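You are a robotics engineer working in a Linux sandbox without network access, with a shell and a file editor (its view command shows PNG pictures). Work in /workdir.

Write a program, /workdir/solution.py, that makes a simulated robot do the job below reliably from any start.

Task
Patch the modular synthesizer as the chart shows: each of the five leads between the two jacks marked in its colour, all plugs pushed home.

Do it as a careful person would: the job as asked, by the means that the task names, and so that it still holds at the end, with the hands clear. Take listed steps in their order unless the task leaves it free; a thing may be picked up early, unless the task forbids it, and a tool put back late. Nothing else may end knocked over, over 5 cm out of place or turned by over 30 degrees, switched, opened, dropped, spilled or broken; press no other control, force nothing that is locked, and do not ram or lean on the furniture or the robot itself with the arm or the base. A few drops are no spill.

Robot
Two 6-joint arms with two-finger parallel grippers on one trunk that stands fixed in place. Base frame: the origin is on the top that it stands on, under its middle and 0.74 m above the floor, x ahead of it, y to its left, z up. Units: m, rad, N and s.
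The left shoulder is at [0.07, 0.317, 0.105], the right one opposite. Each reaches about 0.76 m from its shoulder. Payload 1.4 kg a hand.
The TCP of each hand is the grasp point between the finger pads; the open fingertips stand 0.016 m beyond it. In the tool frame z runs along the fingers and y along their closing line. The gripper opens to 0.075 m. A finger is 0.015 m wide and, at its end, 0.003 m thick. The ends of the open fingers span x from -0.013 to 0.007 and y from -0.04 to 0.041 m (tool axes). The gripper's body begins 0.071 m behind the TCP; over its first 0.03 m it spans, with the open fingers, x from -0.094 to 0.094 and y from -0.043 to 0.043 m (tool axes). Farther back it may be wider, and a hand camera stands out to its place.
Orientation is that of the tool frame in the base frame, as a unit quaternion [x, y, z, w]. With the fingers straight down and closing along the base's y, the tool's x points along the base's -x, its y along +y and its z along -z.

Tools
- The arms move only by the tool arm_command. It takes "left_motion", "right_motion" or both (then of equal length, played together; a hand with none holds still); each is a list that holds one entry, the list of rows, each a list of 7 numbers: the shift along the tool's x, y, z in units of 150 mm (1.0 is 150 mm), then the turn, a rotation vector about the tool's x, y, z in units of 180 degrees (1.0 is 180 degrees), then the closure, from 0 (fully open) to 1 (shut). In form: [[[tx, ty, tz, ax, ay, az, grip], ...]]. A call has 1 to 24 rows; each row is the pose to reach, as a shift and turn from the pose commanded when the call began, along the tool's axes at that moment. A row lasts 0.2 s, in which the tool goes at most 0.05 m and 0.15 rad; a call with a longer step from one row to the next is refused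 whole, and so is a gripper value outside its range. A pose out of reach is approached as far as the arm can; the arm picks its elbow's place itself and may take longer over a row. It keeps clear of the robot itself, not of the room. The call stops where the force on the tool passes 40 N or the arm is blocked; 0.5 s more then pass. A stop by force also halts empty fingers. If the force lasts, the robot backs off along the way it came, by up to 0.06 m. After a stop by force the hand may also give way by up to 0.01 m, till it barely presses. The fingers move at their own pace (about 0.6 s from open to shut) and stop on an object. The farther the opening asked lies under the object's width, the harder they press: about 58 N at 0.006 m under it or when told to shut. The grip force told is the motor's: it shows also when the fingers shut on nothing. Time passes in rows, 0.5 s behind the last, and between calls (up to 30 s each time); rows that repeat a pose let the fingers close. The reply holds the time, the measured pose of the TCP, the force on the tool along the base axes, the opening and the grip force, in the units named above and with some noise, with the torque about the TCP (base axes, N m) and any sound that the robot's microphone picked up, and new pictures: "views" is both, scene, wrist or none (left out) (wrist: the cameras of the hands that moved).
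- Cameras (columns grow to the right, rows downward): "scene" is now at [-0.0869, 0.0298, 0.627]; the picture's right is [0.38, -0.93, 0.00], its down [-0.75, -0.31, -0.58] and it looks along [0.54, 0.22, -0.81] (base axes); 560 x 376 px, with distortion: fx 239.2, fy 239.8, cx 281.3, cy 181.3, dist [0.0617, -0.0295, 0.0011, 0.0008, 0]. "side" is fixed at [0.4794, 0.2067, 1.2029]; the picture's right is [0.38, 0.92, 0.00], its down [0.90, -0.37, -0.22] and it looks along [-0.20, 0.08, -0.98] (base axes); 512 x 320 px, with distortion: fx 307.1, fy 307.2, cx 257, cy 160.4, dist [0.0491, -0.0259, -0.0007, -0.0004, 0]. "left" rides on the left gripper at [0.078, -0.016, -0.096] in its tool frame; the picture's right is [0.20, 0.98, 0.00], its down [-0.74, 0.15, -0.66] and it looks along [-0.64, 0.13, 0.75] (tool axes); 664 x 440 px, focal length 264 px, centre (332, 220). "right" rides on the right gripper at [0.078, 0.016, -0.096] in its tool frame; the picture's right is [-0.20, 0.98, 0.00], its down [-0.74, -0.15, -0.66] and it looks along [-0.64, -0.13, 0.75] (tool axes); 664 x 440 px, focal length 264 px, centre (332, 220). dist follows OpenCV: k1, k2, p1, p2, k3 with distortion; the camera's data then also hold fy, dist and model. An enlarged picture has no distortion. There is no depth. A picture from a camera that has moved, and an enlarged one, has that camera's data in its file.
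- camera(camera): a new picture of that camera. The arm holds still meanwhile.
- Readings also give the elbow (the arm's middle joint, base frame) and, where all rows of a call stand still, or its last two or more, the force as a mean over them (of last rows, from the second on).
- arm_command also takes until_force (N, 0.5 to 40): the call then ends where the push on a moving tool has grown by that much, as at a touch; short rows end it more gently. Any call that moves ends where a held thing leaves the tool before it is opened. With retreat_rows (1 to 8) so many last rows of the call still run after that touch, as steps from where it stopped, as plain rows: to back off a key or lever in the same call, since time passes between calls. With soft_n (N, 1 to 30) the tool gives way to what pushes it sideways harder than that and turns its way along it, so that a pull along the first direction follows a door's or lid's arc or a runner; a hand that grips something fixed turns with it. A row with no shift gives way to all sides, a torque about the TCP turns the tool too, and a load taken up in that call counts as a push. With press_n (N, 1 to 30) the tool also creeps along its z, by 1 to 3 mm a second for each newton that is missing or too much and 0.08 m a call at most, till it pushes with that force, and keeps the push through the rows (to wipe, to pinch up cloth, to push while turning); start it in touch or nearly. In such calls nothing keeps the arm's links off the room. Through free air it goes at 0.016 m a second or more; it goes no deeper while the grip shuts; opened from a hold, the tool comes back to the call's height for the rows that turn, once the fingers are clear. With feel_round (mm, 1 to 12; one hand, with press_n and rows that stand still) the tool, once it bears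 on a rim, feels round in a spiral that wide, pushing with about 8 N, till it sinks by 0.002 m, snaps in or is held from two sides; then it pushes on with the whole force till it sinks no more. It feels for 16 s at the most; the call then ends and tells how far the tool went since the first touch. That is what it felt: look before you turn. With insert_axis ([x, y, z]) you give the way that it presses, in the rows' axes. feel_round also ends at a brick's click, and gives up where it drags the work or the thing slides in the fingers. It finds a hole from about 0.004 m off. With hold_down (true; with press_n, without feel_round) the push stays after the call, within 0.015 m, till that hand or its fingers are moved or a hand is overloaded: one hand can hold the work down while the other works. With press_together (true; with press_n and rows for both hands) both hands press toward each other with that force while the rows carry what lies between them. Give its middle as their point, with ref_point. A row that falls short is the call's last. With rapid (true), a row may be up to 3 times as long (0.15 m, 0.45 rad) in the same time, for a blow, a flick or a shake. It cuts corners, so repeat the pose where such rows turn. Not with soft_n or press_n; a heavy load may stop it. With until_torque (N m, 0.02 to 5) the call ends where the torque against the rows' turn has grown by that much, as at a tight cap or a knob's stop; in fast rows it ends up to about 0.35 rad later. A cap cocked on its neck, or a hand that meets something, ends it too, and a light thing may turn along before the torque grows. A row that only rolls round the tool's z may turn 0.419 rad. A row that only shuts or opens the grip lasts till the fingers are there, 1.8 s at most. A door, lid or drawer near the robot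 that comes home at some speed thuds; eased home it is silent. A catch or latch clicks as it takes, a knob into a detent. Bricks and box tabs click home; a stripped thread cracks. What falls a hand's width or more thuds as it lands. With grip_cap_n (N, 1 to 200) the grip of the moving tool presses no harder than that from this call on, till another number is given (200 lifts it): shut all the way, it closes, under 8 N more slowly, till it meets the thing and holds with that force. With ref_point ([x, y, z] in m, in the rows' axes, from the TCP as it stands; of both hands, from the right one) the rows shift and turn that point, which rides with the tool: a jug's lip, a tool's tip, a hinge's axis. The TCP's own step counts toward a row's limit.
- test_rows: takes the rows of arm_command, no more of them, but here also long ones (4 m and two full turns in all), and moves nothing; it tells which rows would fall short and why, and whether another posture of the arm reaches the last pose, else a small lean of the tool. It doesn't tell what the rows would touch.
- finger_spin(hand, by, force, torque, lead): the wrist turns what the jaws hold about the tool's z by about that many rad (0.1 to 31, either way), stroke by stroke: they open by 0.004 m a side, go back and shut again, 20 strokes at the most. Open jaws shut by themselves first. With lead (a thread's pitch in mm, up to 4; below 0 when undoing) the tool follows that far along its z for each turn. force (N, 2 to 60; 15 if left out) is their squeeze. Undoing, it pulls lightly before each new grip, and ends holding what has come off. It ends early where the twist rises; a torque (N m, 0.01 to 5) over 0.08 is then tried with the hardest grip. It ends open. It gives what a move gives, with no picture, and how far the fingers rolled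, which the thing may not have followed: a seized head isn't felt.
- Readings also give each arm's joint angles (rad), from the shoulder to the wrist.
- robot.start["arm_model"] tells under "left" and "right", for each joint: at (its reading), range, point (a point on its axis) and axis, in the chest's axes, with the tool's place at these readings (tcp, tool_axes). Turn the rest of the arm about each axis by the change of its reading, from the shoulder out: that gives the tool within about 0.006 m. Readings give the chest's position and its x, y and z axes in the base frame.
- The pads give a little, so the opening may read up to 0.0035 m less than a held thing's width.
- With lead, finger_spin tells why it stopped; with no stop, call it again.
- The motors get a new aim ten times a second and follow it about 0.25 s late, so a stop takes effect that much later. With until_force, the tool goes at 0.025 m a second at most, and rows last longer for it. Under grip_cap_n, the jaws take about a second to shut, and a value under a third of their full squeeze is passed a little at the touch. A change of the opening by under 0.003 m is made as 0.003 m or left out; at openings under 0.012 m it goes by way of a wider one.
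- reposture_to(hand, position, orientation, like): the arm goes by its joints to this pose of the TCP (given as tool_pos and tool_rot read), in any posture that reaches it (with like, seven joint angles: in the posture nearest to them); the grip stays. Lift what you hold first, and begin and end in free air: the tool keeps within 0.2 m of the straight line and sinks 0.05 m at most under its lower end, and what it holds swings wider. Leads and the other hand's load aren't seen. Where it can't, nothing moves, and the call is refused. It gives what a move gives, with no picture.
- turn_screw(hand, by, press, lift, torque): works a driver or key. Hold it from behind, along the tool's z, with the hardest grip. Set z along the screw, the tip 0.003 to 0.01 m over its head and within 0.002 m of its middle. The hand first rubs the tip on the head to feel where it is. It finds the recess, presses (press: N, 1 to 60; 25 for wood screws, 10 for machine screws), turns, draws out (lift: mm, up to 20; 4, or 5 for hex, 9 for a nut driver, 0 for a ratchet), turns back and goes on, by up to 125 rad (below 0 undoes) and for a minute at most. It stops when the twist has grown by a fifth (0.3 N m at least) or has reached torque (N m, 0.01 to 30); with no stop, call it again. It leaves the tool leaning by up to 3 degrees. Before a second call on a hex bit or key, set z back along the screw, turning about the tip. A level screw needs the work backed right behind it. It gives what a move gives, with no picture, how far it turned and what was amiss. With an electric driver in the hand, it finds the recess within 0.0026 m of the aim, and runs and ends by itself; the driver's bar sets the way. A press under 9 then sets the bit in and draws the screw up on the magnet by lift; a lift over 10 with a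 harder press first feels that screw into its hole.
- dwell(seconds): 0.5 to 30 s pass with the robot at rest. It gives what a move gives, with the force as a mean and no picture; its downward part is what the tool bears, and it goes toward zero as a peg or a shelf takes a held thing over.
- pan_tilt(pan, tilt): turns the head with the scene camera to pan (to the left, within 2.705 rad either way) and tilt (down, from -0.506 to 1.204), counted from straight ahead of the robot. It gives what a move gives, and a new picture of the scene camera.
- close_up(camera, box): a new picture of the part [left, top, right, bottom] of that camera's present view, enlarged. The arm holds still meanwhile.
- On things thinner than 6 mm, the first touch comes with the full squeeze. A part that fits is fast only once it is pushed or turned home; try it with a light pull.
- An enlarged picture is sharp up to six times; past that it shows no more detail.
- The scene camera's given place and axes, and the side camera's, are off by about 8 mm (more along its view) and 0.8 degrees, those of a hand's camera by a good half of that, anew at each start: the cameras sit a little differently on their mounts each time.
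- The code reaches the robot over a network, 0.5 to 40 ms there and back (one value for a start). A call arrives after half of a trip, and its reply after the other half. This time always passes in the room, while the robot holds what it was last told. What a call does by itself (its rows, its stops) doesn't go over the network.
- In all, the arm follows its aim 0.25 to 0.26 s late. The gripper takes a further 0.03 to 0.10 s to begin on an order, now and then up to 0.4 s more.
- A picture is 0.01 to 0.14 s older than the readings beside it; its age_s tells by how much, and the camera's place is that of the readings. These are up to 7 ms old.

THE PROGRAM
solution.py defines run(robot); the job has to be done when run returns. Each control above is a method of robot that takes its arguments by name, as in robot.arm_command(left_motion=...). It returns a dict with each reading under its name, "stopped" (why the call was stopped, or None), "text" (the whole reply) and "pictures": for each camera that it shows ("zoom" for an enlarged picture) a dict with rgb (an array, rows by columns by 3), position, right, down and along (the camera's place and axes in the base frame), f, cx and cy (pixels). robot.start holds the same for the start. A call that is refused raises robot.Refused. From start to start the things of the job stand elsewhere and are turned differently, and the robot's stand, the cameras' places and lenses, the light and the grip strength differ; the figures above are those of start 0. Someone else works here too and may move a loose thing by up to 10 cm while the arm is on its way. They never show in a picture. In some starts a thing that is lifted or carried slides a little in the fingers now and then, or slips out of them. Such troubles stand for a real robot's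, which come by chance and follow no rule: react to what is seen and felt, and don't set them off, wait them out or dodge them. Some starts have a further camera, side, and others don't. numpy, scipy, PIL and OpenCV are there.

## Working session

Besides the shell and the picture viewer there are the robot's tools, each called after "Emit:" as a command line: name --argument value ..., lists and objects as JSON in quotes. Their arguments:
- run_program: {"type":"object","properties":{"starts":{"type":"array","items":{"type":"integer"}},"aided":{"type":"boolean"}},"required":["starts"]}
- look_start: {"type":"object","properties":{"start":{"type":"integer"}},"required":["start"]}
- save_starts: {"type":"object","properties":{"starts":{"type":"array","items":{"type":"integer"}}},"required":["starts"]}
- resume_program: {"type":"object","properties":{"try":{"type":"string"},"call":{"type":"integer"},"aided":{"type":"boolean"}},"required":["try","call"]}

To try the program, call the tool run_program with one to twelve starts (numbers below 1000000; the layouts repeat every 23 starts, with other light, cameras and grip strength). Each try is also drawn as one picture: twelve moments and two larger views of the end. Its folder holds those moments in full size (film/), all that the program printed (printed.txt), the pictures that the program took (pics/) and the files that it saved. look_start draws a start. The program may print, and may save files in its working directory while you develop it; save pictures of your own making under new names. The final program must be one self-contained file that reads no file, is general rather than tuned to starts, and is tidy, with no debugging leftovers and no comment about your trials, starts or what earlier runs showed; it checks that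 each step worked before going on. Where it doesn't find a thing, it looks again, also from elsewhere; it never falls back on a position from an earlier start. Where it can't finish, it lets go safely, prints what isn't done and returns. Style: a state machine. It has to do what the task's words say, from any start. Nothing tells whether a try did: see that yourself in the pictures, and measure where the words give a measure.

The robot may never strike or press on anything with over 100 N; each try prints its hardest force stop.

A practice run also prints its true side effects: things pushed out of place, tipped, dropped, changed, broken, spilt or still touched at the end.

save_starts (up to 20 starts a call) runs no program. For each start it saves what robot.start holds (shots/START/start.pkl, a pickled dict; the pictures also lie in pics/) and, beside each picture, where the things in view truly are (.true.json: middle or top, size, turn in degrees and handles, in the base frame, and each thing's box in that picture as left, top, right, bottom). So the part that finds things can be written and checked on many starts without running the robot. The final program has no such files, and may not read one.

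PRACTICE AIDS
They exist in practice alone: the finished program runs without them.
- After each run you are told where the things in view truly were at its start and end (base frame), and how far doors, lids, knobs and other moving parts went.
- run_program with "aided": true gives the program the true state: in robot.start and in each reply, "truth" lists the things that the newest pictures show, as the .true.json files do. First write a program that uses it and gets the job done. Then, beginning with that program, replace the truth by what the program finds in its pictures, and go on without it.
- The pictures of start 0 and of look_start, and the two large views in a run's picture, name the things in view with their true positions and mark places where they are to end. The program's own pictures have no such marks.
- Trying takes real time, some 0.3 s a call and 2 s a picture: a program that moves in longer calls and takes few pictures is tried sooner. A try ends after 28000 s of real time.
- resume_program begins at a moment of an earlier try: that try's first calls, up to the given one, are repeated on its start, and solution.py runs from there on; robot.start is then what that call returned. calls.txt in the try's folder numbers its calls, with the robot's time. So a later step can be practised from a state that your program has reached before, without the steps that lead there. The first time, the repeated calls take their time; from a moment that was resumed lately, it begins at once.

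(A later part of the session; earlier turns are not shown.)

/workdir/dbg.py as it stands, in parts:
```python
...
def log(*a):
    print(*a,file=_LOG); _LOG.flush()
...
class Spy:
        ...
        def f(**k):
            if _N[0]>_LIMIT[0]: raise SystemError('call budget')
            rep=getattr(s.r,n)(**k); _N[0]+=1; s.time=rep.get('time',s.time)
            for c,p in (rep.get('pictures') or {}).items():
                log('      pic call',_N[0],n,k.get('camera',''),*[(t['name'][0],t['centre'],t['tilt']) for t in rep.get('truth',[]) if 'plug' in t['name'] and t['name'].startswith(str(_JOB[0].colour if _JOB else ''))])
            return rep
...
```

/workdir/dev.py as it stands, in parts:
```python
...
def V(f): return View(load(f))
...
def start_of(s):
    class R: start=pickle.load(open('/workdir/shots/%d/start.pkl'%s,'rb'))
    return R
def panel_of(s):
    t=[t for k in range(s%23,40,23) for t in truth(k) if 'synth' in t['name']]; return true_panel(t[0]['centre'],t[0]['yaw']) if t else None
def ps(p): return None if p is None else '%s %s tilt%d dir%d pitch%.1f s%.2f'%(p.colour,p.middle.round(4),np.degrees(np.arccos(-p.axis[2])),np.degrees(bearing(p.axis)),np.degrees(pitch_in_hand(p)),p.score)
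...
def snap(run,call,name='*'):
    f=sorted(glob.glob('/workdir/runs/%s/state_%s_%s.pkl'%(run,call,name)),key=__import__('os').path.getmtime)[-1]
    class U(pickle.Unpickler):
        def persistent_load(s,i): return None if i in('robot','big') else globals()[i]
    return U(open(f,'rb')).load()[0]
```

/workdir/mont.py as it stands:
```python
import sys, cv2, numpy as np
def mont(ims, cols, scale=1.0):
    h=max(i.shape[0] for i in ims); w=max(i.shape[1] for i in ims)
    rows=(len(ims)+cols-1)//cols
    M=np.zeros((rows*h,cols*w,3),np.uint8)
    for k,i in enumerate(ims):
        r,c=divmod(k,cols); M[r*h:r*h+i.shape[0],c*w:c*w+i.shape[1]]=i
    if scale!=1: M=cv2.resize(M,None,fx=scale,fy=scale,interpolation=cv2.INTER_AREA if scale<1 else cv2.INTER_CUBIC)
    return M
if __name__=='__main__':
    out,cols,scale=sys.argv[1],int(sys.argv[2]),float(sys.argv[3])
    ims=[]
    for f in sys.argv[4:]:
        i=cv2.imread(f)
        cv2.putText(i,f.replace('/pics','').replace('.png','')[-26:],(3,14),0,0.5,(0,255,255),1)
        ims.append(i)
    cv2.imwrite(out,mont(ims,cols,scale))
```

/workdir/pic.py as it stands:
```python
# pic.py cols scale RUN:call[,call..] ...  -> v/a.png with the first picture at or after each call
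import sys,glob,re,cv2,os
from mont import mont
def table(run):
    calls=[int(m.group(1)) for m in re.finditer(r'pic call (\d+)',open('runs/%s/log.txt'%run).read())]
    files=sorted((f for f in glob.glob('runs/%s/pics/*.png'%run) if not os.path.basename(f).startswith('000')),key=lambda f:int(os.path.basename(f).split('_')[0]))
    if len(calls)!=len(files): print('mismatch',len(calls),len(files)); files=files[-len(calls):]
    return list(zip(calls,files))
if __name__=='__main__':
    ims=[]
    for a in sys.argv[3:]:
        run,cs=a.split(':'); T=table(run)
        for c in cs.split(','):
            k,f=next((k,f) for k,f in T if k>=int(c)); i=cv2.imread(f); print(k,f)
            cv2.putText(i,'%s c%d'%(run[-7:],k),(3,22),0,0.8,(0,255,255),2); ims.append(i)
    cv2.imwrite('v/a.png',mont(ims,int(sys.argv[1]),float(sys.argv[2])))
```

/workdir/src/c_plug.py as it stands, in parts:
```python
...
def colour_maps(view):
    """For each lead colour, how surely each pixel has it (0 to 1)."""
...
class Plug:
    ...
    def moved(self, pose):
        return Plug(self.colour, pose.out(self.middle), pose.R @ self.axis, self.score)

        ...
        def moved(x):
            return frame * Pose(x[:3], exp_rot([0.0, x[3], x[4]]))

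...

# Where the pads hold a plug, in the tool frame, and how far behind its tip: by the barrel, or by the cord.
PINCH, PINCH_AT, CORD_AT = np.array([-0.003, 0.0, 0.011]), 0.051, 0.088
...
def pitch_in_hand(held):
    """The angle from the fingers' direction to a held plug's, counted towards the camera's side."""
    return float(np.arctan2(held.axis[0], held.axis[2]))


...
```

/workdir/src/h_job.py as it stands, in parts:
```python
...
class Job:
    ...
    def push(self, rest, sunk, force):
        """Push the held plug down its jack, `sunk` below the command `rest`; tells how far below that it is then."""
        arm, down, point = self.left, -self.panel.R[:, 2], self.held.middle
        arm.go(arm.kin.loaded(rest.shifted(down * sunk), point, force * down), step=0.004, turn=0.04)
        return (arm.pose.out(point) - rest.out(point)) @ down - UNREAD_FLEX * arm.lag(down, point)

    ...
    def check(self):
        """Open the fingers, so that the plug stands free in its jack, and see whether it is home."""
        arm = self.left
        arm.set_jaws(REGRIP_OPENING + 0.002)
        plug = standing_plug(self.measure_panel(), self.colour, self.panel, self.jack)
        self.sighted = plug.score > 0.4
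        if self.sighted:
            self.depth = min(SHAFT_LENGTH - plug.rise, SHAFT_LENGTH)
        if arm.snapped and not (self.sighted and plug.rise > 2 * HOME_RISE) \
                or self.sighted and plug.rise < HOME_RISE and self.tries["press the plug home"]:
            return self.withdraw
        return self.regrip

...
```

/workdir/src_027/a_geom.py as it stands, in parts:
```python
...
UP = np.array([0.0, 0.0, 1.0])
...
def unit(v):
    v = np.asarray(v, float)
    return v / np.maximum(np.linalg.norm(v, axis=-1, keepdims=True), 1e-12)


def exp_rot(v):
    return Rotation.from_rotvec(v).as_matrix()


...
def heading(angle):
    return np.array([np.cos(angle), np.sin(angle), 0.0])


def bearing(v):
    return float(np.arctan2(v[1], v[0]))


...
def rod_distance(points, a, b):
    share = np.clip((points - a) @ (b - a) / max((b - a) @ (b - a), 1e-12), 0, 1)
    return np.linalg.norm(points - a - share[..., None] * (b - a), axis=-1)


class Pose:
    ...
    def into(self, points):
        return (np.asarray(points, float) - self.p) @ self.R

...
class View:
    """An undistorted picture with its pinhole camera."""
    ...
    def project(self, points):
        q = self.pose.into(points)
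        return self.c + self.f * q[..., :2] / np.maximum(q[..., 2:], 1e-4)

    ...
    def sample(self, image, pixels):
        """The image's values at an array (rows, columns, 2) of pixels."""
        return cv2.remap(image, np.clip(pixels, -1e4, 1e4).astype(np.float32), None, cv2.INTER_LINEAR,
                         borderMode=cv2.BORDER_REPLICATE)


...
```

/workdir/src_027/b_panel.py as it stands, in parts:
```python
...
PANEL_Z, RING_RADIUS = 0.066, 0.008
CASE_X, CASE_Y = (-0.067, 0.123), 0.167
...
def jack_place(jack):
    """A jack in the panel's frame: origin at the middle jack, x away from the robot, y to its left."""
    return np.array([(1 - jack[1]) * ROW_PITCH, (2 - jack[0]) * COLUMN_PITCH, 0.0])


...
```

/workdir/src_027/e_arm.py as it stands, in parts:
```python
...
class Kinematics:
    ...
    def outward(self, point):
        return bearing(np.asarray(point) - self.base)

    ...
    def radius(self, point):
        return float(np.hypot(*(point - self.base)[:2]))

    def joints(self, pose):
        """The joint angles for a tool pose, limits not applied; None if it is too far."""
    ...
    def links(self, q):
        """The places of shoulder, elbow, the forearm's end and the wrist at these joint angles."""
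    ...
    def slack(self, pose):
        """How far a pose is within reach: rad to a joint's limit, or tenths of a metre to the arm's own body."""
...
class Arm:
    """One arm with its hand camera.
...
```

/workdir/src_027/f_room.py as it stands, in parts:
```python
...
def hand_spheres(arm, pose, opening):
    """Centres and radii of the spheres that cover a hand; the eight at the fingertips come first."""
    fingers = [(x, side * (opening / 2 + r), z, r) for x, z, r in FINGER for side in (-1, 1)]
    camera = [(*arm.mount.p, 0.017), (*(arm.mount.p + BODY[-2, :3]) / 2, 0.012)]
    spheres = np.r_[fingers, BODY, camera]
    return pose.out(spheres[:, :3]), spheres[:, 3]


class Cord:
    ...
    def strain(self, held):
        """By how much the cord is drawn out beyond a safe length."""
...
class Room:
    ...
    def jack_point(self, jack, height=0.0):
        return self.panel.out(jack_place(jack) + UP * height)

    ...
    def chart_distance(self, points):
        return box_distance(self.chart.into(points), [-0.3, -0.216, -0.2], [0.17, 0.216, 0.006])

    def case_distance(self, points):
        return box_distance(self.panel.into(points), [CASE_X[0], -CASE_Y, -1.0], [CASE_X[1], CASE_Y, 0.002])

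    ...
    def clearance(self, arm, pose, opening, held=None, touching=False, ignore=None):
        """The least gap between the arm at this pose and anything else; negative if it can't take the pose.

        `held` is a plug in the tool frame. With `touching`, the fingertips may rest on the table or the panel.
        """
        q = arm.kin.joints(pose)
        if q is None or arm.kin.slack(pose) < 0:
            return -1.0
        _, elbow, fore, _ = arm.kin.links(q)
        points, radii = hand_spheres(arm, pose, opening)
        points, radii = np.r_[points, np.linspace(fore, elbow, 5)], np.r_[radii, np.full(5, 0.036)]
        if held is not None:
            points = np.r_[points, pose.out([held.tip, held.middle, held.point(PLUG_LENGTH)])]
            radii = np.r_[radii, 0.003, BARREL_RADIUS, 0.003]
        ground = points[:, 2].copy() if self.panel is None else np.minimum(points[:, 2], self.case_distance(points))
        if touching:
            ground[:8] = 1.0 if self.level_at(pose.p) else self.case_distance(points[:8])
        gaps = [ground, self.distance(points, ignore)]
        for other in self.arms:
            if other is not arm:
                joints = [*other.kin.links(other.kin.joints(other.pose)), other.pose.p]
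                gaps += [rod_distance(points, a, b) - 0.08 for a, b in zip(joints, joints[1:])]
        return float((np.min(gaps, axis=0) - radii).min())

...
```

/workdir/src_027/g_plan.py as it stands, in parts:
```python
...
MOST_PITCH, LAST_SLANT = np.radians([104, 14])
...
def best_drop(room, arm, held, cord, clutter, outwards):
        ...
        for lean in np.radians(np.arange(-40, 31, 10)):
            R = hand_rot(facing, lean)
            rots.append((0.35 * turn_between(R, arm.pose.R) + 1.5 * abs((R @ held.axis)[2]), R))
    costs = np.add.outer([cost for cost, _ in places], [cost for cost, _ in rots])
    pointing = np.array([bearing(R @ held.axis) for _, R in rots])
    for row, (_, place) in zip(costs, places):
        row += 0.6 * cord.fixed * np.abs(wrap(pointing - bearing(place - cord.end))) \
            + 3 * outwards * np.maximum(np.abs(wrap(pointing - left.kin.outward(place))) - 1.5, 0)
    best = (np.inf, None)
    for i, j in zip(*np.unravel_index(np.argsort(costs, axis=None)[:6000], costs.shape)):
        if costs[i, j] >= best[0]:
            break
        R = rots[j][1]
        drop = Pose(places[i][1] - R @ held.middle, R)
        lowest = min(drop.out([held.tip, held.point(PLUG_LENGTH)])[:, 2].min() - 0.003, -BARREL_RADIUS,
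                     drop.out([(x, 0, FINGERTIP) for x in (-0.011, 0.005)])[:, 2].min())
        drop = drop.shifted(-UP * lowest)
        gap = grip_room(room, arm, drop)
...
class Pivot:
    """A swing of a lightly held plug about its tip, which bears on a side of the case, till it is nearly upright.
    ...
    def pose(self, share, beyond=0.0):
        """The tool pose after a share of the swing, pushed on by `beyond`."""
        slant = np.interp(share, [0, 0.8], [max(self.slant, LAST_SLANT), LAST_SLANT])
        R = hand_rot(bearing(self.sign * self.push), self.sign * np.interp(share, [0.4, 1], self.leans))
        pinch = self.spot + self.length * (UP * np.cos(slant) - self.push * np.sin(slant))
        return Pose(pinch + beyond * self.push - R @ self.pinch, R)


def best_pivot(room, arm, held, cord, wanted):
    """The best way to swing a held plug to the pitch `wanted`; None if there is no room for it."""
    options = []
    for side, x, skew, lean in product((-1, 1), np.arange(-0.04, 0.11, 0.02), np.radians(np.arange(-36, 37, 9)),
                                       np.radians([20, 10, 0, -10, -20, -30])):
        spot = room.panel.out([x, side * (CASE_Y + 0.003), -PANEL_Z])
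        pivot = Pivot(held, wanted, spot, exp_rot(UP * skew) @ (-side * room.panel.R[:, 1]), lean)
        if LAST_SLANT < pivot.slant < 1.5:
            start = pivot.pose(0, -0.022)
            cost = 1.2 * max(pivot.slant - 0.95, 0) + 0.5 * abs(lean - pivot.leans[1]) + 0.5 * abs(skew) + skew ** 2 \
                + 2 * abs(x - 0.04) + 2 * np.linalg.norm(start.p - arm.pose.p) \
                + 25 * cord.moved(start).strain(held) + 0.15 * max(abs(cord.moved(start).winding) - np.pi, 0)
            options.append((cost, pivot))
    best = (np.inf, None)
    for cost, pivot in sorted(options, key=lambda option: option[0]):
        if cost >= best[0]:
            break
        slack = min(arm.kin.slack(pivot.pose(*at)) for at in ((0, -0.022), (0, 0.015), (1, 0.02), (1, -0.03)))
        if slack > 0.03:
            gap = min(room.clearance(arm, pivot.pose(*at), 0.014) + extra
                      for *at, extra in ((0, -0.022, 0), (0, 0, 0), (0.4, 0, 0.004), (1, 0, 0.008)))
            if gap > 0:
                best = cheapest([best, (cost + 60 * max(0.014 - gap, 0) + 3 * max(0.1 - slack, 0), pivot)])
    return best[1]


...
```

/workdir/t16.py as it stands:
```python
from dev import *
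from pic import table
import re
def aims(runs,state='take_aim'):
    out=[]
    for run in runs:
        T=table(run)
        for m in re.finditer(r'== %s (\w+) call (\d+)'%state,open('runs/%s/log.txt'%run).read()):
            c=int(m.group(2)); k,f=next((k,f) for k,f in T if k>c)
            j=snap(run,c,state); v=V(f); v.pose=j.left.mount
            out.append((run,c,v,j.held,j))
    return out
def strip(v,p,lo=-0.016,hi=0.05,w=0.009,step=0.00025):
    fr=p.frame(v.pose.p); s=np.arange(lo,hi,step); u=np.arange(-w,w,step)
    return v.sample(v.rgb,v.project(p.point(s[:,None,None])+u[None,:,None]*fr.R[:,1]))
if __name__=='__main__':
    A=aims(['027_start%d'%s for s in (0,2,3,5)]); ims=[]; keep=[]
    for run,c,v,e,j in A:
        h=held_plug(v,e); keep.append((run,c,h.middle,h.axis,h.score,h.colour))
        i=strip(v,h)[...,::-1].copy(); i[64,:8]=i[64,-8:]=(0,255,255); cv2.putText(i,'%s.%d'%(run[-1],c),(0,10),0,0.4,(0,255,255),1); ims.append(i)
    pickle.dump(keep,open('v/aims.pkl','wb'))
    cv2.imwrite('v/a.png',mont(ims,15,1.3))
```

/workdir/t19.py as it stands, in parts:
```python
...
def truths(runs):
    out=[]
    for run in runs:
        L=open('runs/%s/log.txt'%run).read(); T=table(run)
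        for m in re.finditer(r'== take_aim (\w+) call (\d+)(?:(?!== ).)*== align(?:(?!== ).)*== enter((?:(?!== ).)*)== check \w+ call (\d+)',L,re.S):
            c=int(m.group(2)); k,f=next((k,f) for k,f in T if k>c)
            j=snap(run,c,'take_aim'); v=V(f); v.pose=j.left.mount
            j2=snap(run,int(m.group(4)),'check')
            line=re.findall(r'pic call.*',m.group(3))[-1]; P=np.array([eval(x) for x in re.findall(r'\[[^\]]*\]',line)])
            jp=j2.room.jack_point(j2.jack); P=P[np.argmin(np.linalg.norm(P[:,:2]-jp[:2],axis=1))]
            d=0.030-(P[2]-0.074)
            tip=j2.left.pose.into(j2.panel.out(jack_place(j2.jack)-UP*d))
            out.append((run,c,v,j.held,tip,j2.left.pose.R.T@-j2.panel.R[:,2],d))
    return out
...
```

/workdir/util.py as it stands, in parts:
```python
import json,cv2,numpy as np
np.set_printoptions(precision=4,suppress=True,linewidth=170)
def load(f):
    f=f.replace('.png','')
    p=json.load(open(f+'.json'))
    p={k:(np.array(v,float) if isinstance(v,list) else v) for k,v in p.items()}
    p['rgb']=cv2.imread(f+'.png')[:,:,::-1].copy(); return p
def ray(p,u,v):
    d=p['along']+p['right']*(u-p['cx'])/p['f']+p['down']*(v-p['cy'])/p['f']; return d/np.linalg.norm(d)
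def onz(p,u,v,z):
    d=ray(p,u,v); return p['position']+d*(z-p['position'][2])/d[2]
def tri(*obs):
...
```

```bash
cd /workdir; cat > t20.py <<'E'
from dev import *
j=snap('027_start5',508,'recover'); a=j.left; r=j.room
q=a.kin.joints(a.pose); print('q',np.degrees(q).round(),'links',a.kin.links(q),sep='\n')
print('panel',r.panel.p,'chart',r.chart.p,r.chart.R)
sh,el,fo,wr=a.kin.links(q); P=np.linspace(fo,el,5); print('fore chart',r.chart_distance(P),r.chart.into(P)); print('wrist',r.chart_distance(wr[None]),r.chart.into(wr))
pts,rad=hand_spheres(a,a.pose,0.013); print((r.chart_distance(pts)-rad).round(3)[-8:]); print(r.clearance(a,a.pose,0.013))
j=snap('027_start3',189,'recover'); a=j.left; r=j.room
print('---'); q=a.kin.joints(a.pose); print(np.degrees(q).round(),np.degrees(a.kin.range).round().T,a.kin.slack(a.pose)); print(a.kin.links(q)); print(r.panel.p, r.clearance(a,a.pose,0.013,j.held), ps(j.held.moved(a.pose)), j.held.moved(a.pose).tip)
pts,rad=hand_spheres(a,a.pose,0.013); print((r.case_distance(pts)-rad).round(3)); print(j.cord.end,j.cord.winding, j.cord.moved(a.pose).strain(j.held))
j=snap('027_start3',179,'turn_plug'); print(ps(j.held), j.left.pose.p, np.degrees(j.cord.winding))
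E
python3 t20.py; sed -n '186,190p' runs/027_start3/calls.txt | cut -c1-200
```

```text
q
[-16.  12. 112.  59. 119. -80.]
links
[[0.0791 0.3055 0.1049]
 [0.1309 0.3205 0.3633]
 [0.3581 0.3865 0.2759]
 [0.3539 0.3853 0.202 ]]
panel [0.2117 0.2952 0.066 ] chart [0.409  0.2511 0.1318] [[ 0.342  -0.004  -0.9397]
 [ 0.0014  1.     -0.0037]
 [ 0.9397  0.      0.342 ]]
fore chart [0.0906 0.1515 0.2124 0.2733 0.3342] [[0.1182 0.1356 0.0966]
 [0.1193 0.1193 0.1575]
 [0.1204 0.1031 0.2184]
 [0.1214 0.0868 0.2793]
 [0.1225 0.0705 0.3402]]
wrist [0.0693] [0.0473 0.1344 0.0753]
[0.072 0.035 0.043 0.005 0.022 0.031 0.126 0.089]
0.005228919719893206
---
[-14. -16. 140.  55. 109. -94.] [[-148.  -88.    2.  -88.    2. -118.]
 [ 173.  118.  175.   88.  178.  118.]] 0.42134559381986914
[[0.0797 0.3051 0.1047]
 [0.0079 0.287  0.3581]
 [0.2381 0.3451 0.2731]
 [0.2398 0.3455 0.1991]]
[0.2198 0.1995 0.066 ] 0.012257811745161292 yellow [0.2236 0.4363 0.0463] tilt78 dir-79 pitch137.8 s0.90 [0.2324 0.3907 0.0366]
[0.077 0.08  0.064 0.067 0.069 0.073 0.051 0.055 0.056 0.061 0.026 0.031 0.054 0.059 0.012 0.015 0.018 0.018 0.056 0.059 0.031 0.031 0.05  0.093 0.138 0.1  ]
[0.2198 0.1995 0.111 ] -2.85671249687349 0.03663325876255252
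yellow [-0.0076  0.0004  0.0084] tilt82 dir179 pitch-97.6 s0.90 [ 0.1909 -0.0181  0.0817] 73.30382512747153
186 223.2 s arm_command
187 224.4 s arm_command
188 225.5 s arm_command
189 226.6 s arm_command
190 227.3 s arm_command
```

```bash
cd /workdir; cat src/d_chart.py; sed -n 1,60p src/b_panel.py; cat > t21.py <<'E'
from dev import *
for s in (0,2,3,5):
    run='027_start%d'%s; f=sorted(glob.glob('runs/%s/state_*_search.pkl'%run),key=lambda f:int(f.split('_')[2]))
    for g in (f[0],f[-1]):
        j=snap(run,int(g.split('_')[2]),'search'); r=j.room; print(s,'true',panel_of(s).p,'est',r.panel.p,'yaw%.1f'%np.degrees(bearing(r.panel.R[:,0])),'chart',r.chart.p,'rel',r.panel.into(r.chart.p),'yaw%.1f'%np.degrees(bearing(-r.chart.R[:,2])))
E
python3 t21.py
```

```text
# ------------------------------------------------------------------ the chart

MARK_PLACES = JACK_PLACES * [0.049 / ROW_PITCH, 0.0745 / COLUMN_PITCH, 0]
CHART_LEAN = np.radians(20)


def chart_frame(panel, ahead=0.0, left=0.0, up=0.0, turn=0.0):
    """A chart standing behind the synthesizer: origin at its middle mark, x up its face, y to the left."""
    R = exp_rot(UP * (bearing(panel.R[:, 0]) + turn)) @ exp_rot([0, CHART_LEAN - np.pi / 2, 0])
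    return Pose(panel.out([0.186 + ahead, left, 0.068 + up]), R)


def read_chart(view, panel):
    """The chart's frame and, for each colour, the two jacks marked in it; None if that is not clear."""
    nominal, step = chart_frame(panel), 0.001
    xs, ys = np.arange(-0.12, 0.12, step), np.arange(-0.34, 0.34, step)
    light = np.log(view.rgb.max(axis=2).astype(np.float32) + 12.0)
    response = ring_response(view, light, nominal, xs, ys, size=1.2)
    wide = ndimage.gaussian_filter(ndimage.maximum_filter(response, 5), 1.5)

    def fit(x, image):
        spots = view.on_plane(view.project(chart_frame(panel, *x).out(MARK_PLACES)), nominal)
        return ndimage.map_coordinates(image, ((spots[:, :2] - [xs[0], ys[0]]) / step).T, order=1)

    smooth = ndimage.gaussian_filter(response, 1.0)
    guesses = [(ahead, left, 0.0, turn) for ahead in np.arange(-0.03, 0.05, 0.006)
               for left in np.arange(-0.12, 0.12, 0.004) for turn in np.arange(-0.15, 0.16, 0.05)]
    x = max(guesses, key=lambda x: fit(x, wide).sum())
    for image in (wide, smooth):
        simplex = x + np.r_[np.zeros((1, 4)), np.diag([0.003, 0.003, 0.003, 0.03])]
        x = minimize(lambda x: -fit(x, image).sum(), x, method="Nelder-Mead", options={"initial_simplex": simplex}).x
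    chart = chart_frame(panel, *x)
    patch = grid(*[np.linspace(-0.004, 0.004, 5)] * 2).reshape(-1, 3)
    pixels = view.project(chart.out(MARK_PLACES[:, None] + patch))
    marked = {colour: [jack for jack, share in zip(JACKS, view.sample(member, pixels).mean(axis=1)) if share > 0.5]
              for colour, member in colour_maps(view).items()}
    if np.sum(fit(x, smooth) > 0.15) < 14 or any(len(jacks) != 2 for jacks in marked.values()):
        return None
    return chart, marked


# ------------------------------------------------------------------ the synthesizer's panel

COLUMN_PITCH, ROW_PITCH = 0.062, 0.044
PANEL_Z, RING_RADIUS = 0.066, 0.008
CASE_X, CASE_Y = (-0.067, 0.123), 0.167
JACKS = [(column, row) for column in range(5) for row in range(3)]


def jack_place(jack):
    """A jack in the panel's frame: origin at the middle jack, x away from the robot, y to its left."""
    return np.array([(1 - jack[1]) * ROW_PITCH, (2 - jack[0]) * COLUMN_PITCH, 0.0])


JACK_PLACES = np.array([jack_place(jack) for jack in JACKS])


def whiteness(view):
    return np.log(view.rgb.min(axis=2).astype(np.float32) + 12.0)


def ring_response(view, white, frame, xs, ys, size=1.0):
    """How much each place of the frame's plane looks like a light ring, of `size` jacks, on a dark ground."""
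    step = (xs[1] - xs[0]) / size
    pixels = view.project(frame.out(grid(xs, ys)))
    flat = view.sample(white, pixels)
    n = int(0.0115 / step) + 1
    dx, dy = np.mgrid[-n:n + 1, -n:n + 1] * step
    radius, sector = np.hypot(dx, dy), np.floor(np.arctan2(dy, dx) / (np.pi / 4)) % 8
    contrasts = []
    for k in range(8):
        ring = (sector == k) & (radius > 0.0047) & (radius < 0.0074)
        ground = (sector == k) & (radius > 0.0087) & (radius < 0.0108)
        contrasts.append(cv2.filter2D(flat, -1, (ring / ring.sum() - ground / ground.sum()).astype(np.float32)))
    response = np.sort(contrasts, axis=0)[1:4].mean(axis=0)
    return np.clip(response, 0, 0.6) * view.inside(pixels, 2)


def ring_centre(view, white, frame, guess):
    """The middle of the ring near `guess` from its outer edge, and the share of the edge that was seen."""
    angles = np.linspace(0, 2 * np.pi, 48, endpoint=False)
    spokes = np.column_stack([np.cos(angles), np.sin(angles), 0 * angles])
    radii = np.arange(0.0052, 0.0109, 0.00015)
    centre, share = np.array(guess, float), 0.0
    for _ in range(2):
        pixels = view.project(frame.out(centre + spokes[:, None] * radii[None, :, None]))
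        profile = ndimage.gaussian_filter1d(np.exp(view.sample(white, pixels)), 2, axis=1)
        drop = -np.gradient(profile, axis=1)
        weight = np.maximum(drop - 0.6 * drop.max(axis=1, keepdims=True), 0) + 1e-9
        edge = (weight * radii).sum(axis=1) / weight.sum(axis=1)
        good = view.inside(pixels).all(axis=1) & (profile[:, 4] > 1.35 * profile[:, -5])
        basis = np.column_stack([spokes[:, :2], np.ones(len(angles))])
        fit = np.array([0.0, 0.0, RING_RADIUS])
        for band in (0.002, 0.001, 0.0006, 0.0004):
            used = good & (np.abs(edge - basis @ fit) < band)
            if used.sum() < 22:
                return centre, 0.0
            fit = np.linalg.lstsq(basis[used], edge[used], rcond=None)[0]
        if abs(fit[2] - RING_RADIUS) > 0.0012:
0 true [0.202 0.318 0.066] est [0.2078 0.3232 0.066 ] yaw-1.9 chart [0.404  0.3012 0.1353] rel [ 0.1969 -0.0156  0.0693] yaw1.4
0 true [0.202 0.318 0.066] est [0.2058 0.3165 0.066 ] yaw-1.9 chart [0.4021 0.2945 0.1353] rel [ 0.1969 -0.0156  0.0693] yaw1.4
2 true [0.211  0.2045 0.066 ] est [0.2094 0.2032 0.066 ] yaw-1.0 chart [0.3971 0.2483 0.1319] rel [0.1869 0.0485 0.0659] yaw0.1
2 true [0.211  0.2045 0.066 ] est [0.214  0.2054 0.066 ] yaw-1.0 chart [0.4017 0.2504 0.1319] rel [0.1869 0.0485 0.0659] yaw0.1
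3 true [0.221 0.207 0.066] est [0.2238 0.2071 0.066 ] yaw1.5 chart [0.4087 0.2505 0.133 ] rel [0.186  0.0384 0.067 ] yaw0.2
3 true [0.221 0.207 0.066] est [0.2194 0.2024 0.066 ] yaw1.5 chart [0.4044 0.2458 0.133 ] rel [0.186  0.0384 0.067 ] yaw0.2
5 true [0.209 0.294 0.066] est [0.212  0.2858 0.066 ] yaw-2.5 chart [0.4093 0.2417 0.1318] rel [ 0.199  -0.0355  0.0658] yaw0.2
5 true [0.209 0.294 0.066] est [0.2116 0.2941 0.066 ] yaw-2.5 chart [0.4089 0.25   0.1318] rel [ 0.199  -0.0355  0.0658] yaw0.2
```

```bash
cd /workdir; ls runs/027_start5/film; cat > t22.py <<'E'
from dev import *
import json
j=snap('027_start5',508,'recover')
ims=[]
for s in (0,1,2,4):
    R=start_of(s)
    v=View(R.start['pictures']['scene']); im=v.rgb[...,::-1].copy(); im=cv2.resize(im,None,fx=2,fy=2)
    for side in ('left','right'):
        a=Arm(R,side); L=a.kin.links(a.kin.joints(a.pose)); pts,rad=hand_spheres(a,a.pose,0.075)
        pts=np.r_[pts,np.linspace(L[2],L[1],5),L[3:]]; rad=np.r_[rad,[.036]*5,.003]
        for p,r in zip(pts,rad):
            u=v.project(p)*2+0.5; d=v.pose.into(p)[2]
            if d>0.05: cv2.circle(im,(int(u[0]),int(u[1])),int(2*v.f*r/d),(0,255,255),1)
    ims.append(im)
cv2.imwrite('v/a.png',mont(ims,2,0.7))
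E
python3 t22.py
```

```text
00_0s.png
01_50s.png
02_96s.png
03_134s.png
04_211s.png
05_326s.png
06_497s.png
07_650s.png
08_803s.png
09_939s.png
10_1155s.png
11_1369s.png
```

View /workdir/v/a.png

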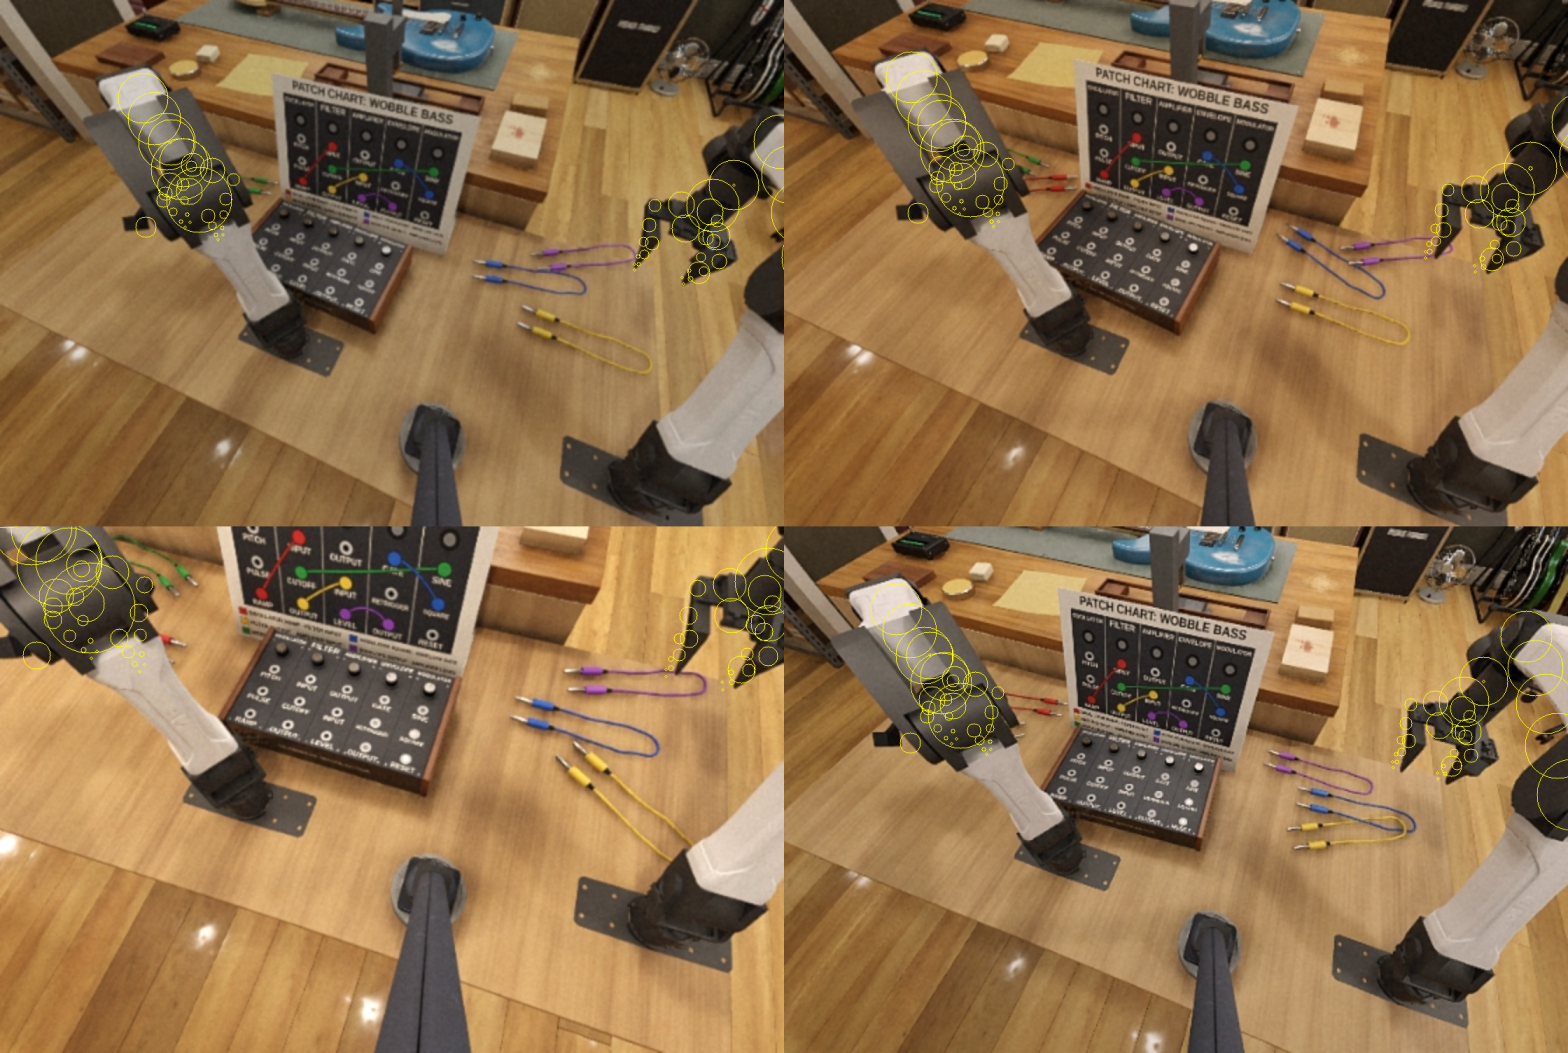

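```bash
cd /workdir; cat > t22.py <<'E'
from dev import *
ims=[]
for s,cam in ((0,'scene'),(4,'scene'),(0,'side'),(7,'scene')):
    R=start_of(s)
    if cam not in R.start['pictures']: continue
    v=View(R.start['pictures'][cam]); k=6; im=cv2.resize(np.clip(v.rgb[...,::-1]*1.6,0,255).astype(np.uint8),None,fx=k,fy=k,interpolation=cv2.INTER_CUBIC)
    a=Arm(R,'right' if cam=='scene' else 'left'); L=a.kin.links(a.kin.joints(a.pose)); pts,rad=hand_spheres(a,a.pose,0.075)
    out=heading(a.kin.outward(L[3])); n=unit(np.cross(L[3]-L[2],np.cross(UP,out)))
    print(n,out)
    pts=np.r_[pts[-4:],L[2:3],L[3:],[L[3]+0.04*n,L[3]+0.08*n]]; rad=np.r_[rad[-4:],.036,.003,.003,.003]
    for p,r in zip(pts,rad):
        u=(v.project(p)+.5)*k; d=v.pose.into(p)[2]
        cv2.circle(im,(int(u[0]),int(u[1])),int(k*v.f*r/d),(0,255,255),1)
    u=((v.project(L[3])+.5)*k).astype(int); im=cv2.copyMakeBorder(im,350,350,350,350,0); ims.append(im[u[1]:u[1]+700,u[0]:u[0]+700])
cv2.imwrite('v/a.png',mont(ims,4,0.55))
E
python3 t22.py
```

```text
[ 0.9995  0.0074 -0.0298] [1.     0.0074 0.    ]
[ 0.9996  0.006  -0.0261] [1.    0.006 0.   ]
[0.5204 0.8538 0.0106] [0.5205 0.8539 0.    ]
[ 0.9995  0.0073 -0.0319] [1.     0.0073 0.    ]
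```

View /workdir/v/a.png

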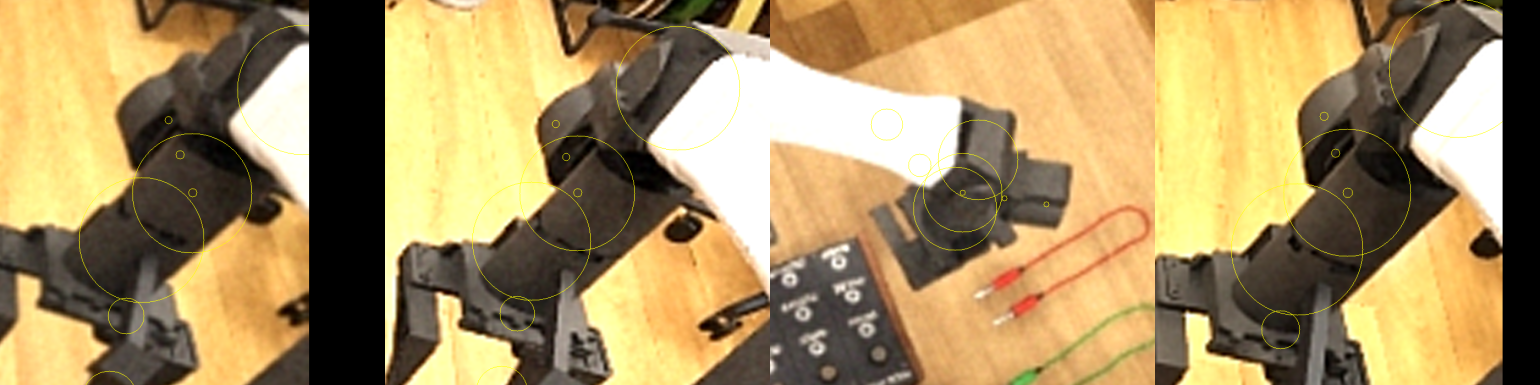

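```bash
cd /workdir; python3 - <<'E'
s=open('src/f_room.py').read()
s=s.replace('''        _, elbow, fore, _ = arm.kin.links(q)
''','''        _, elbow, fore, wrist = arm.kin.links(q)
        motor = wrist + 0.072 * unit(np.cross(wrist - fore, np.cross(UP, wrist - arm.kin.base)))
''')
s=s.replace("np.r_[points, np.linspace(fore, elbow, 5)], np.r_[radii, np.full(5, 0.036)]","np.r_[points, np.linspace(fore, elbow, 5), [motor]], np.r_[radii, np.full(6, 0.037)]")
open('src/f_room.py','w').write(s)
s=open('src/g_plan.py').read()
old=s[s.index("    options = []\n    for side, x, skew, lean"):s.index("    best = (np.inf, None)\n    for cost, pivot in")]
new='''    faces = [([x, side * (CASE_Y + 0.003)], [0, -side], 2 * abs(x - 0.04)) for side in (-1, 1) for x in np.arange(-0.04, 0.11, 0.02)]
    faces += [([CASE_X[0] - 0.003, y], [1, 0], 0.2) for y in np.outer([-1, 1], [0.10, 0.12, 0.14]).ravel()]
    options = []
    for (place, inwards, cost), skew, lean in product(faces, np.radians(np.arange(-36, 37, 9)), np.radians(np.arange(-30, 21, 10))):
        pivot = Pivot(held, wanted, room.panel.out([*place, -PANEL_Z]), exp_rot(UP * skew) @ room.panel.R @ [*inwards, 0], lean)
        start = pivot.pose(0, -0.022)
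        trailing = cord.moved(start)
        if LAST_SLANT < pivot.slant < 1.5 and trailing.strain(held) < 0.025:
            cost += 1.2 * max(pivot.slant - 0.95, 0) + 0.5 * abs(lean - pivot.leans[1]) + 0.5 * abs(skew) + skew ** 2 \\
                + 2 * np.linalg.norm(start.p - arm.pose.p) + 25 * trailing.strain(held) + 0.15 * max(abs(trailing.winding) - np.pi, 0)
            options.append((cost, pivot))
'''
s=s.replace(old,new)
open('src/g_plan.py','w').write(s)
E
cat > t23.py <<'E'
from dev import *
import re
for s in (0,2,3,5):
    run='027_start%d'%s; L=open('runs/%s/log.txt'%run).read()
    for m in re.finditer(r'== turn_plug (\w+) call (\d+)(?:(?!== ).)*?pivot (\(array\(\[[^\]]*\]\), .push., -?\d+)',L,re.S):
        j=snap(run,int(m.group(2)),'turn_plug'); a=j.left; r=j.room
        w=np.radians(np.interp(a.kin.radius(r.jack_point(j.jack)), [0.10, 0.15], [-2, 7]))
        p=best_pivot(r,a,j.held,j.cord,w); old=re.sub(r'array|[() \']','',m.group(3))
        new=p and '[%.3f,%.3f] push %d slant %d'%(*p.spot[:2],np.degrees(bearing(p.push)),np.degrees(p.slant))
        o=eval(old[:old.index(']')+1])
        if not p or np.linalg.norm(p.spot[:2]-o[:2])>0.005: print(s,m.group(1),m.group(2),'p%d'%np.degrees(pitch_in_hand(j.held)),old,'->',new)
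E
time python3 t23.py
```

```text
0 green 653 p-73 [0.307,0.483,0.034],push,-64 -> [0.136,0.459] push -1 slant 53
0 red 1076 p-38 [0.311,0.483,0.04],push,-64 -> [0.140,0.459] push -1 slant 48
2 yellow 99 p-73 [0.271,0.034,0.032],push,52 -> [0.142,0.086] push -1 slant 63
2 purple 312 p-82 [0.311,0.034,0.035],push,52 -> [0.142,0.087] push -1 slant 82
2 green 409 p104 [0.316,0.373,0.031],push,-91 -> [0.236,0.375] push -91 slant 74
2 green 507 p-73 [0.315,0.373,0.038],push,-82 -> [0.275,0.373] push -73 slant 63
2 blue 781 p-77 [0.291,0.034,0.038],push,52 -> [0.142,0.087] push -1 slant 77
2 blue 869 p-71 [0.291,0.034,0.04],push,52 -> [0.142,0.087] push -1 slant 51
2 red 1268 p-72 [0.318,0.373,0.036],push,-82 -> [0.258,0.375] push -73 slant 52
3 yellow 61 p-70 [0.308,0.039,0.036],push,55 -> [0.157,0.085] push 1 slant 50
3 yellow 129 p-71 [0.304,0.032,0.037],push,55 -> [0.153,0.098] push 1 slant 61
3 yellow 179 p-97 [0.235,0.37,0.031],push,-79 -> [0.153,0.078] push 1 slant 77
3 yellow 233 p-67 [0.304,0.032,0.034],push,55 -> [0.153,0.078] push 1 slant 47
3 purple 446 p-72 [0.324,0.035,0.034],push,55 -> [0.152,0.080] push 1 slant 52
3 green 559 p95 [0.313,0.374,0.031],push,-88 -> [0.233,0.372] push -88 slant 65
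3 blue 898 p-94 [0.295,0.375,0.037],push,-79 -> [0.153,0.081] push 1 slant 84
5 purple 294 p-74 [0.303,0.117,0.032],push,69 -> [0.134,0.154] push -2 slant 54
5 green 490 p-87 [0.319,0.461,0.034],push,-65 -> [0.148,0.438] push -2 slant 77
5 green 564 p-73 [0.319,0.461,0.034],push,-65 -> [0.148,0.438] push -2 slant 53
5 blue 1095 p-74 [0.304,0.12,0.035],push,60 -> [0.136,0.157] push -2 slant 54
real	0m12.662s
user	0m12.249s
sys	0m0.178s
```

```bash
cd /workdir; python3 - <<'E'
s=open('src/c_plug.py').read()
s=s.replace('''# Where the pads hold a plug''','''def caught_cords(view, panel, jack):
    """Cords that run out from under a standing plug's barrel, the clearest first.

    Each is given by its place a little way out, its direction, and the side on which it passes the shaft (panel's frame).
    """
    foot, eye, runs = jack_place(jack), panel.into(view.pose.p), []
    for angle, turn, slope in product(np.radians(np.arange(0, 360, 10)), np.radians([-120, -90, -65, 65, 90, 120]), (0, 0.25, 0.5)):
        runs.append((foot + 0.0055 * heading(angle) + 0.002 * UP, unit(heading(angle + turn) + slope * UP), heading(angle)))
    starts, ways, sides = np.transpose(runs, (1, 0, 2))
    points = starts[:, None] + np.linspace(0.003, 0.024, 15)[:, None] * ways[:, None]
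    flank = 0.0042 * unit(np.cross(ways[:, None], eye - points))
    hidden = rod_distance(eye + (points - eye) * (foot - eye)[:2] @ (points - eye)[0, 0, :2] * 0, foot, foot) < -1
    spot, top = view.project(panel.out([foot + 0.002 * UP, foot + 0.036 * UP]))
    pixels = [view.project(panel.out(points + k * flank)) for k in (0, -1, 1)]
    seen = rod_distance(pixels[0], spot, top) > 0.0085 * view.f / np.linalg.norm(eye - foot)
    scores = np.max([np.sum(seen * (view.sample(member, pixels[0]) - 0.7 * view.sample(member, pixels[1])
                                    - 0.7 * view.sample(member, pixels[2])), axis=1)
                     for member in colour_maps(view).values()], axis=0) / np.maximum(seen.sum(axis=1), 9)
    cords = []
    for k in np.argsort(-scores):
        if scores[k] > 0.5 and all(ways[k] @ way < 0.5 for _, way, _ in cords):
            cords.append((starts[k] + 0.023 * ways[k], ways[k], sides[k]))
            print(scores[k])
    return cords


# Where the pads hold a plug''')
s=s.replace("    hidden = rod_distance(eye + (points - eye) * (foot - eye)[:2] @ (points - eye)[0, 0, :2] * 0, foot, foot) < -1\n","")
open('src/c_plug.py','w').write(s)
E
cat > t24.py <<'E'
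from t16 import *
ims=[]
for s in (5,0,2,3):
    run='027_start%d'%s; L=open('runs/%s/log.txt'%run).read(); T=table(run)
    for m in re.finditer(r'== check (\w+) call (\d+)(?:(?!== ).)*?standing.*?rise (\S+) s(\S+)\n== (\w+) \w+ call (\d+)',L,re.S):
        if float(m.group(3))>0.008: continue
        c=int(m.group(6)); j=snap(run,c,m.group(5)); k,f=next((k,f) for k,f in T if k>int(m.group(2))); v=V(f)
        C=caught_cords(v,j.panel,j.jack)
        if C or m.group(5)!='withdraw':
            print(s,c,j.jack,m.group(3),m.group(5),[(int(np.degrees(bearing(w))),round(w[2],1),int(np.degrees(bearing(n)))) for p,w,n in C])
            im=cv2.resize(v.rgb[...,::-1],None,fx=2,fy=2); P=lambda p:tuple(((v.project(j.panel.out(p))+.5)*2).astype(int))
            for p,w,n in C:
                cv2.line(im,P(p),P(p-0.023*w),(0,255,255),1); cv2.circle(im,P(p),3,(0,255,255),1)
            u=P(jack_place(j.jack)); i=im[u[1]-130:u[1]+130,u[0]-130:u[0]+130].copy(); cv2.putText(i,'%d.%d'%(s,c),(0,14),0,0.5,(0,255,255),1); ims.append(i)
cv2.imwrite('v/a.png',mont(ims,6,1))
E
python3 t24.py
```

```text
0.9595773484971788
0.5946282810635037
5 631 (4, 0) 0.0028 regrip [(100, np.float64(0.4), 10), (-130, np.float64(0.0), -40)]
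0.9817582766215006
5 711 (4, 0) 0.0050 regrip [(100, np.float64(0.2), 10)]
0.9864229361216227
5 789 (4, 0) 0.0033 regrip [(100, np.float64(0.2), 10)]
0.9908854961395264
5 868 (4, 0) 0.0048 regrip [(100, np.float64(0.2), 10)]
0.9996247725053267
0.993227481842041
5 1170 (4, 1) 0.0023 regrip [(140, np.float64(0.4), -130), (9, np.float64(0.4), -109)]
0.9997877279917399
0.9899685859680176
5 1184 (4, 1) 0.0025 regrip [(155, np.float64(0.2), -140), (9, np.float64(0.4), -109)]
0.8979870478312174
0.8910608291625977
0.525322331322564
5 1252 (4, 1) 0.0037 regrip [(-10, np.float64(0.2), -100), (149, np.float64(0.2), -120), (-145, np.float64(0.0), 150)]
0.8969339529673258
0.8807247335260565
5 1294 (4, 1) 0.0029 regrip [(-10, np.float64(0.2), -100), (155, np.float64(0.2), -140)]
5 1337 (4, 1) 0.0071 regrip []
5 1394 (4, 1) -0.0011 regrip []
5 1400 (4, 1) -0.0022 regrip []
0.8963419840886042
0.6692311113530939
0 519 (2, 2) -0.0002 withdraw [(-175, np.float64(0.2), -109), (-55, np.float64(0.4), -120)]
0.6807561787691984
0 1047 (1, 0) 0.0006 withdraw [(-55, np.float64(0.2), -120)]
0.7469161987304688
2 157 (1, 2) 0.0008 withdraw [(120, np.float64(0.4), -149)]
2 466 (1, 1) 0.0033 regrip []
0.7327473428514268
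2 1390 (1, 0) 0.0013 withdraw [(105, np.float64(0.2), 40)]
0.9966589609781901
0.9957423739963107
2 1543 (0, 2) 0.0007 withdraw [(-170, np.float64(0.2), -50), (-10, np.float64(0.4), -130)]
```

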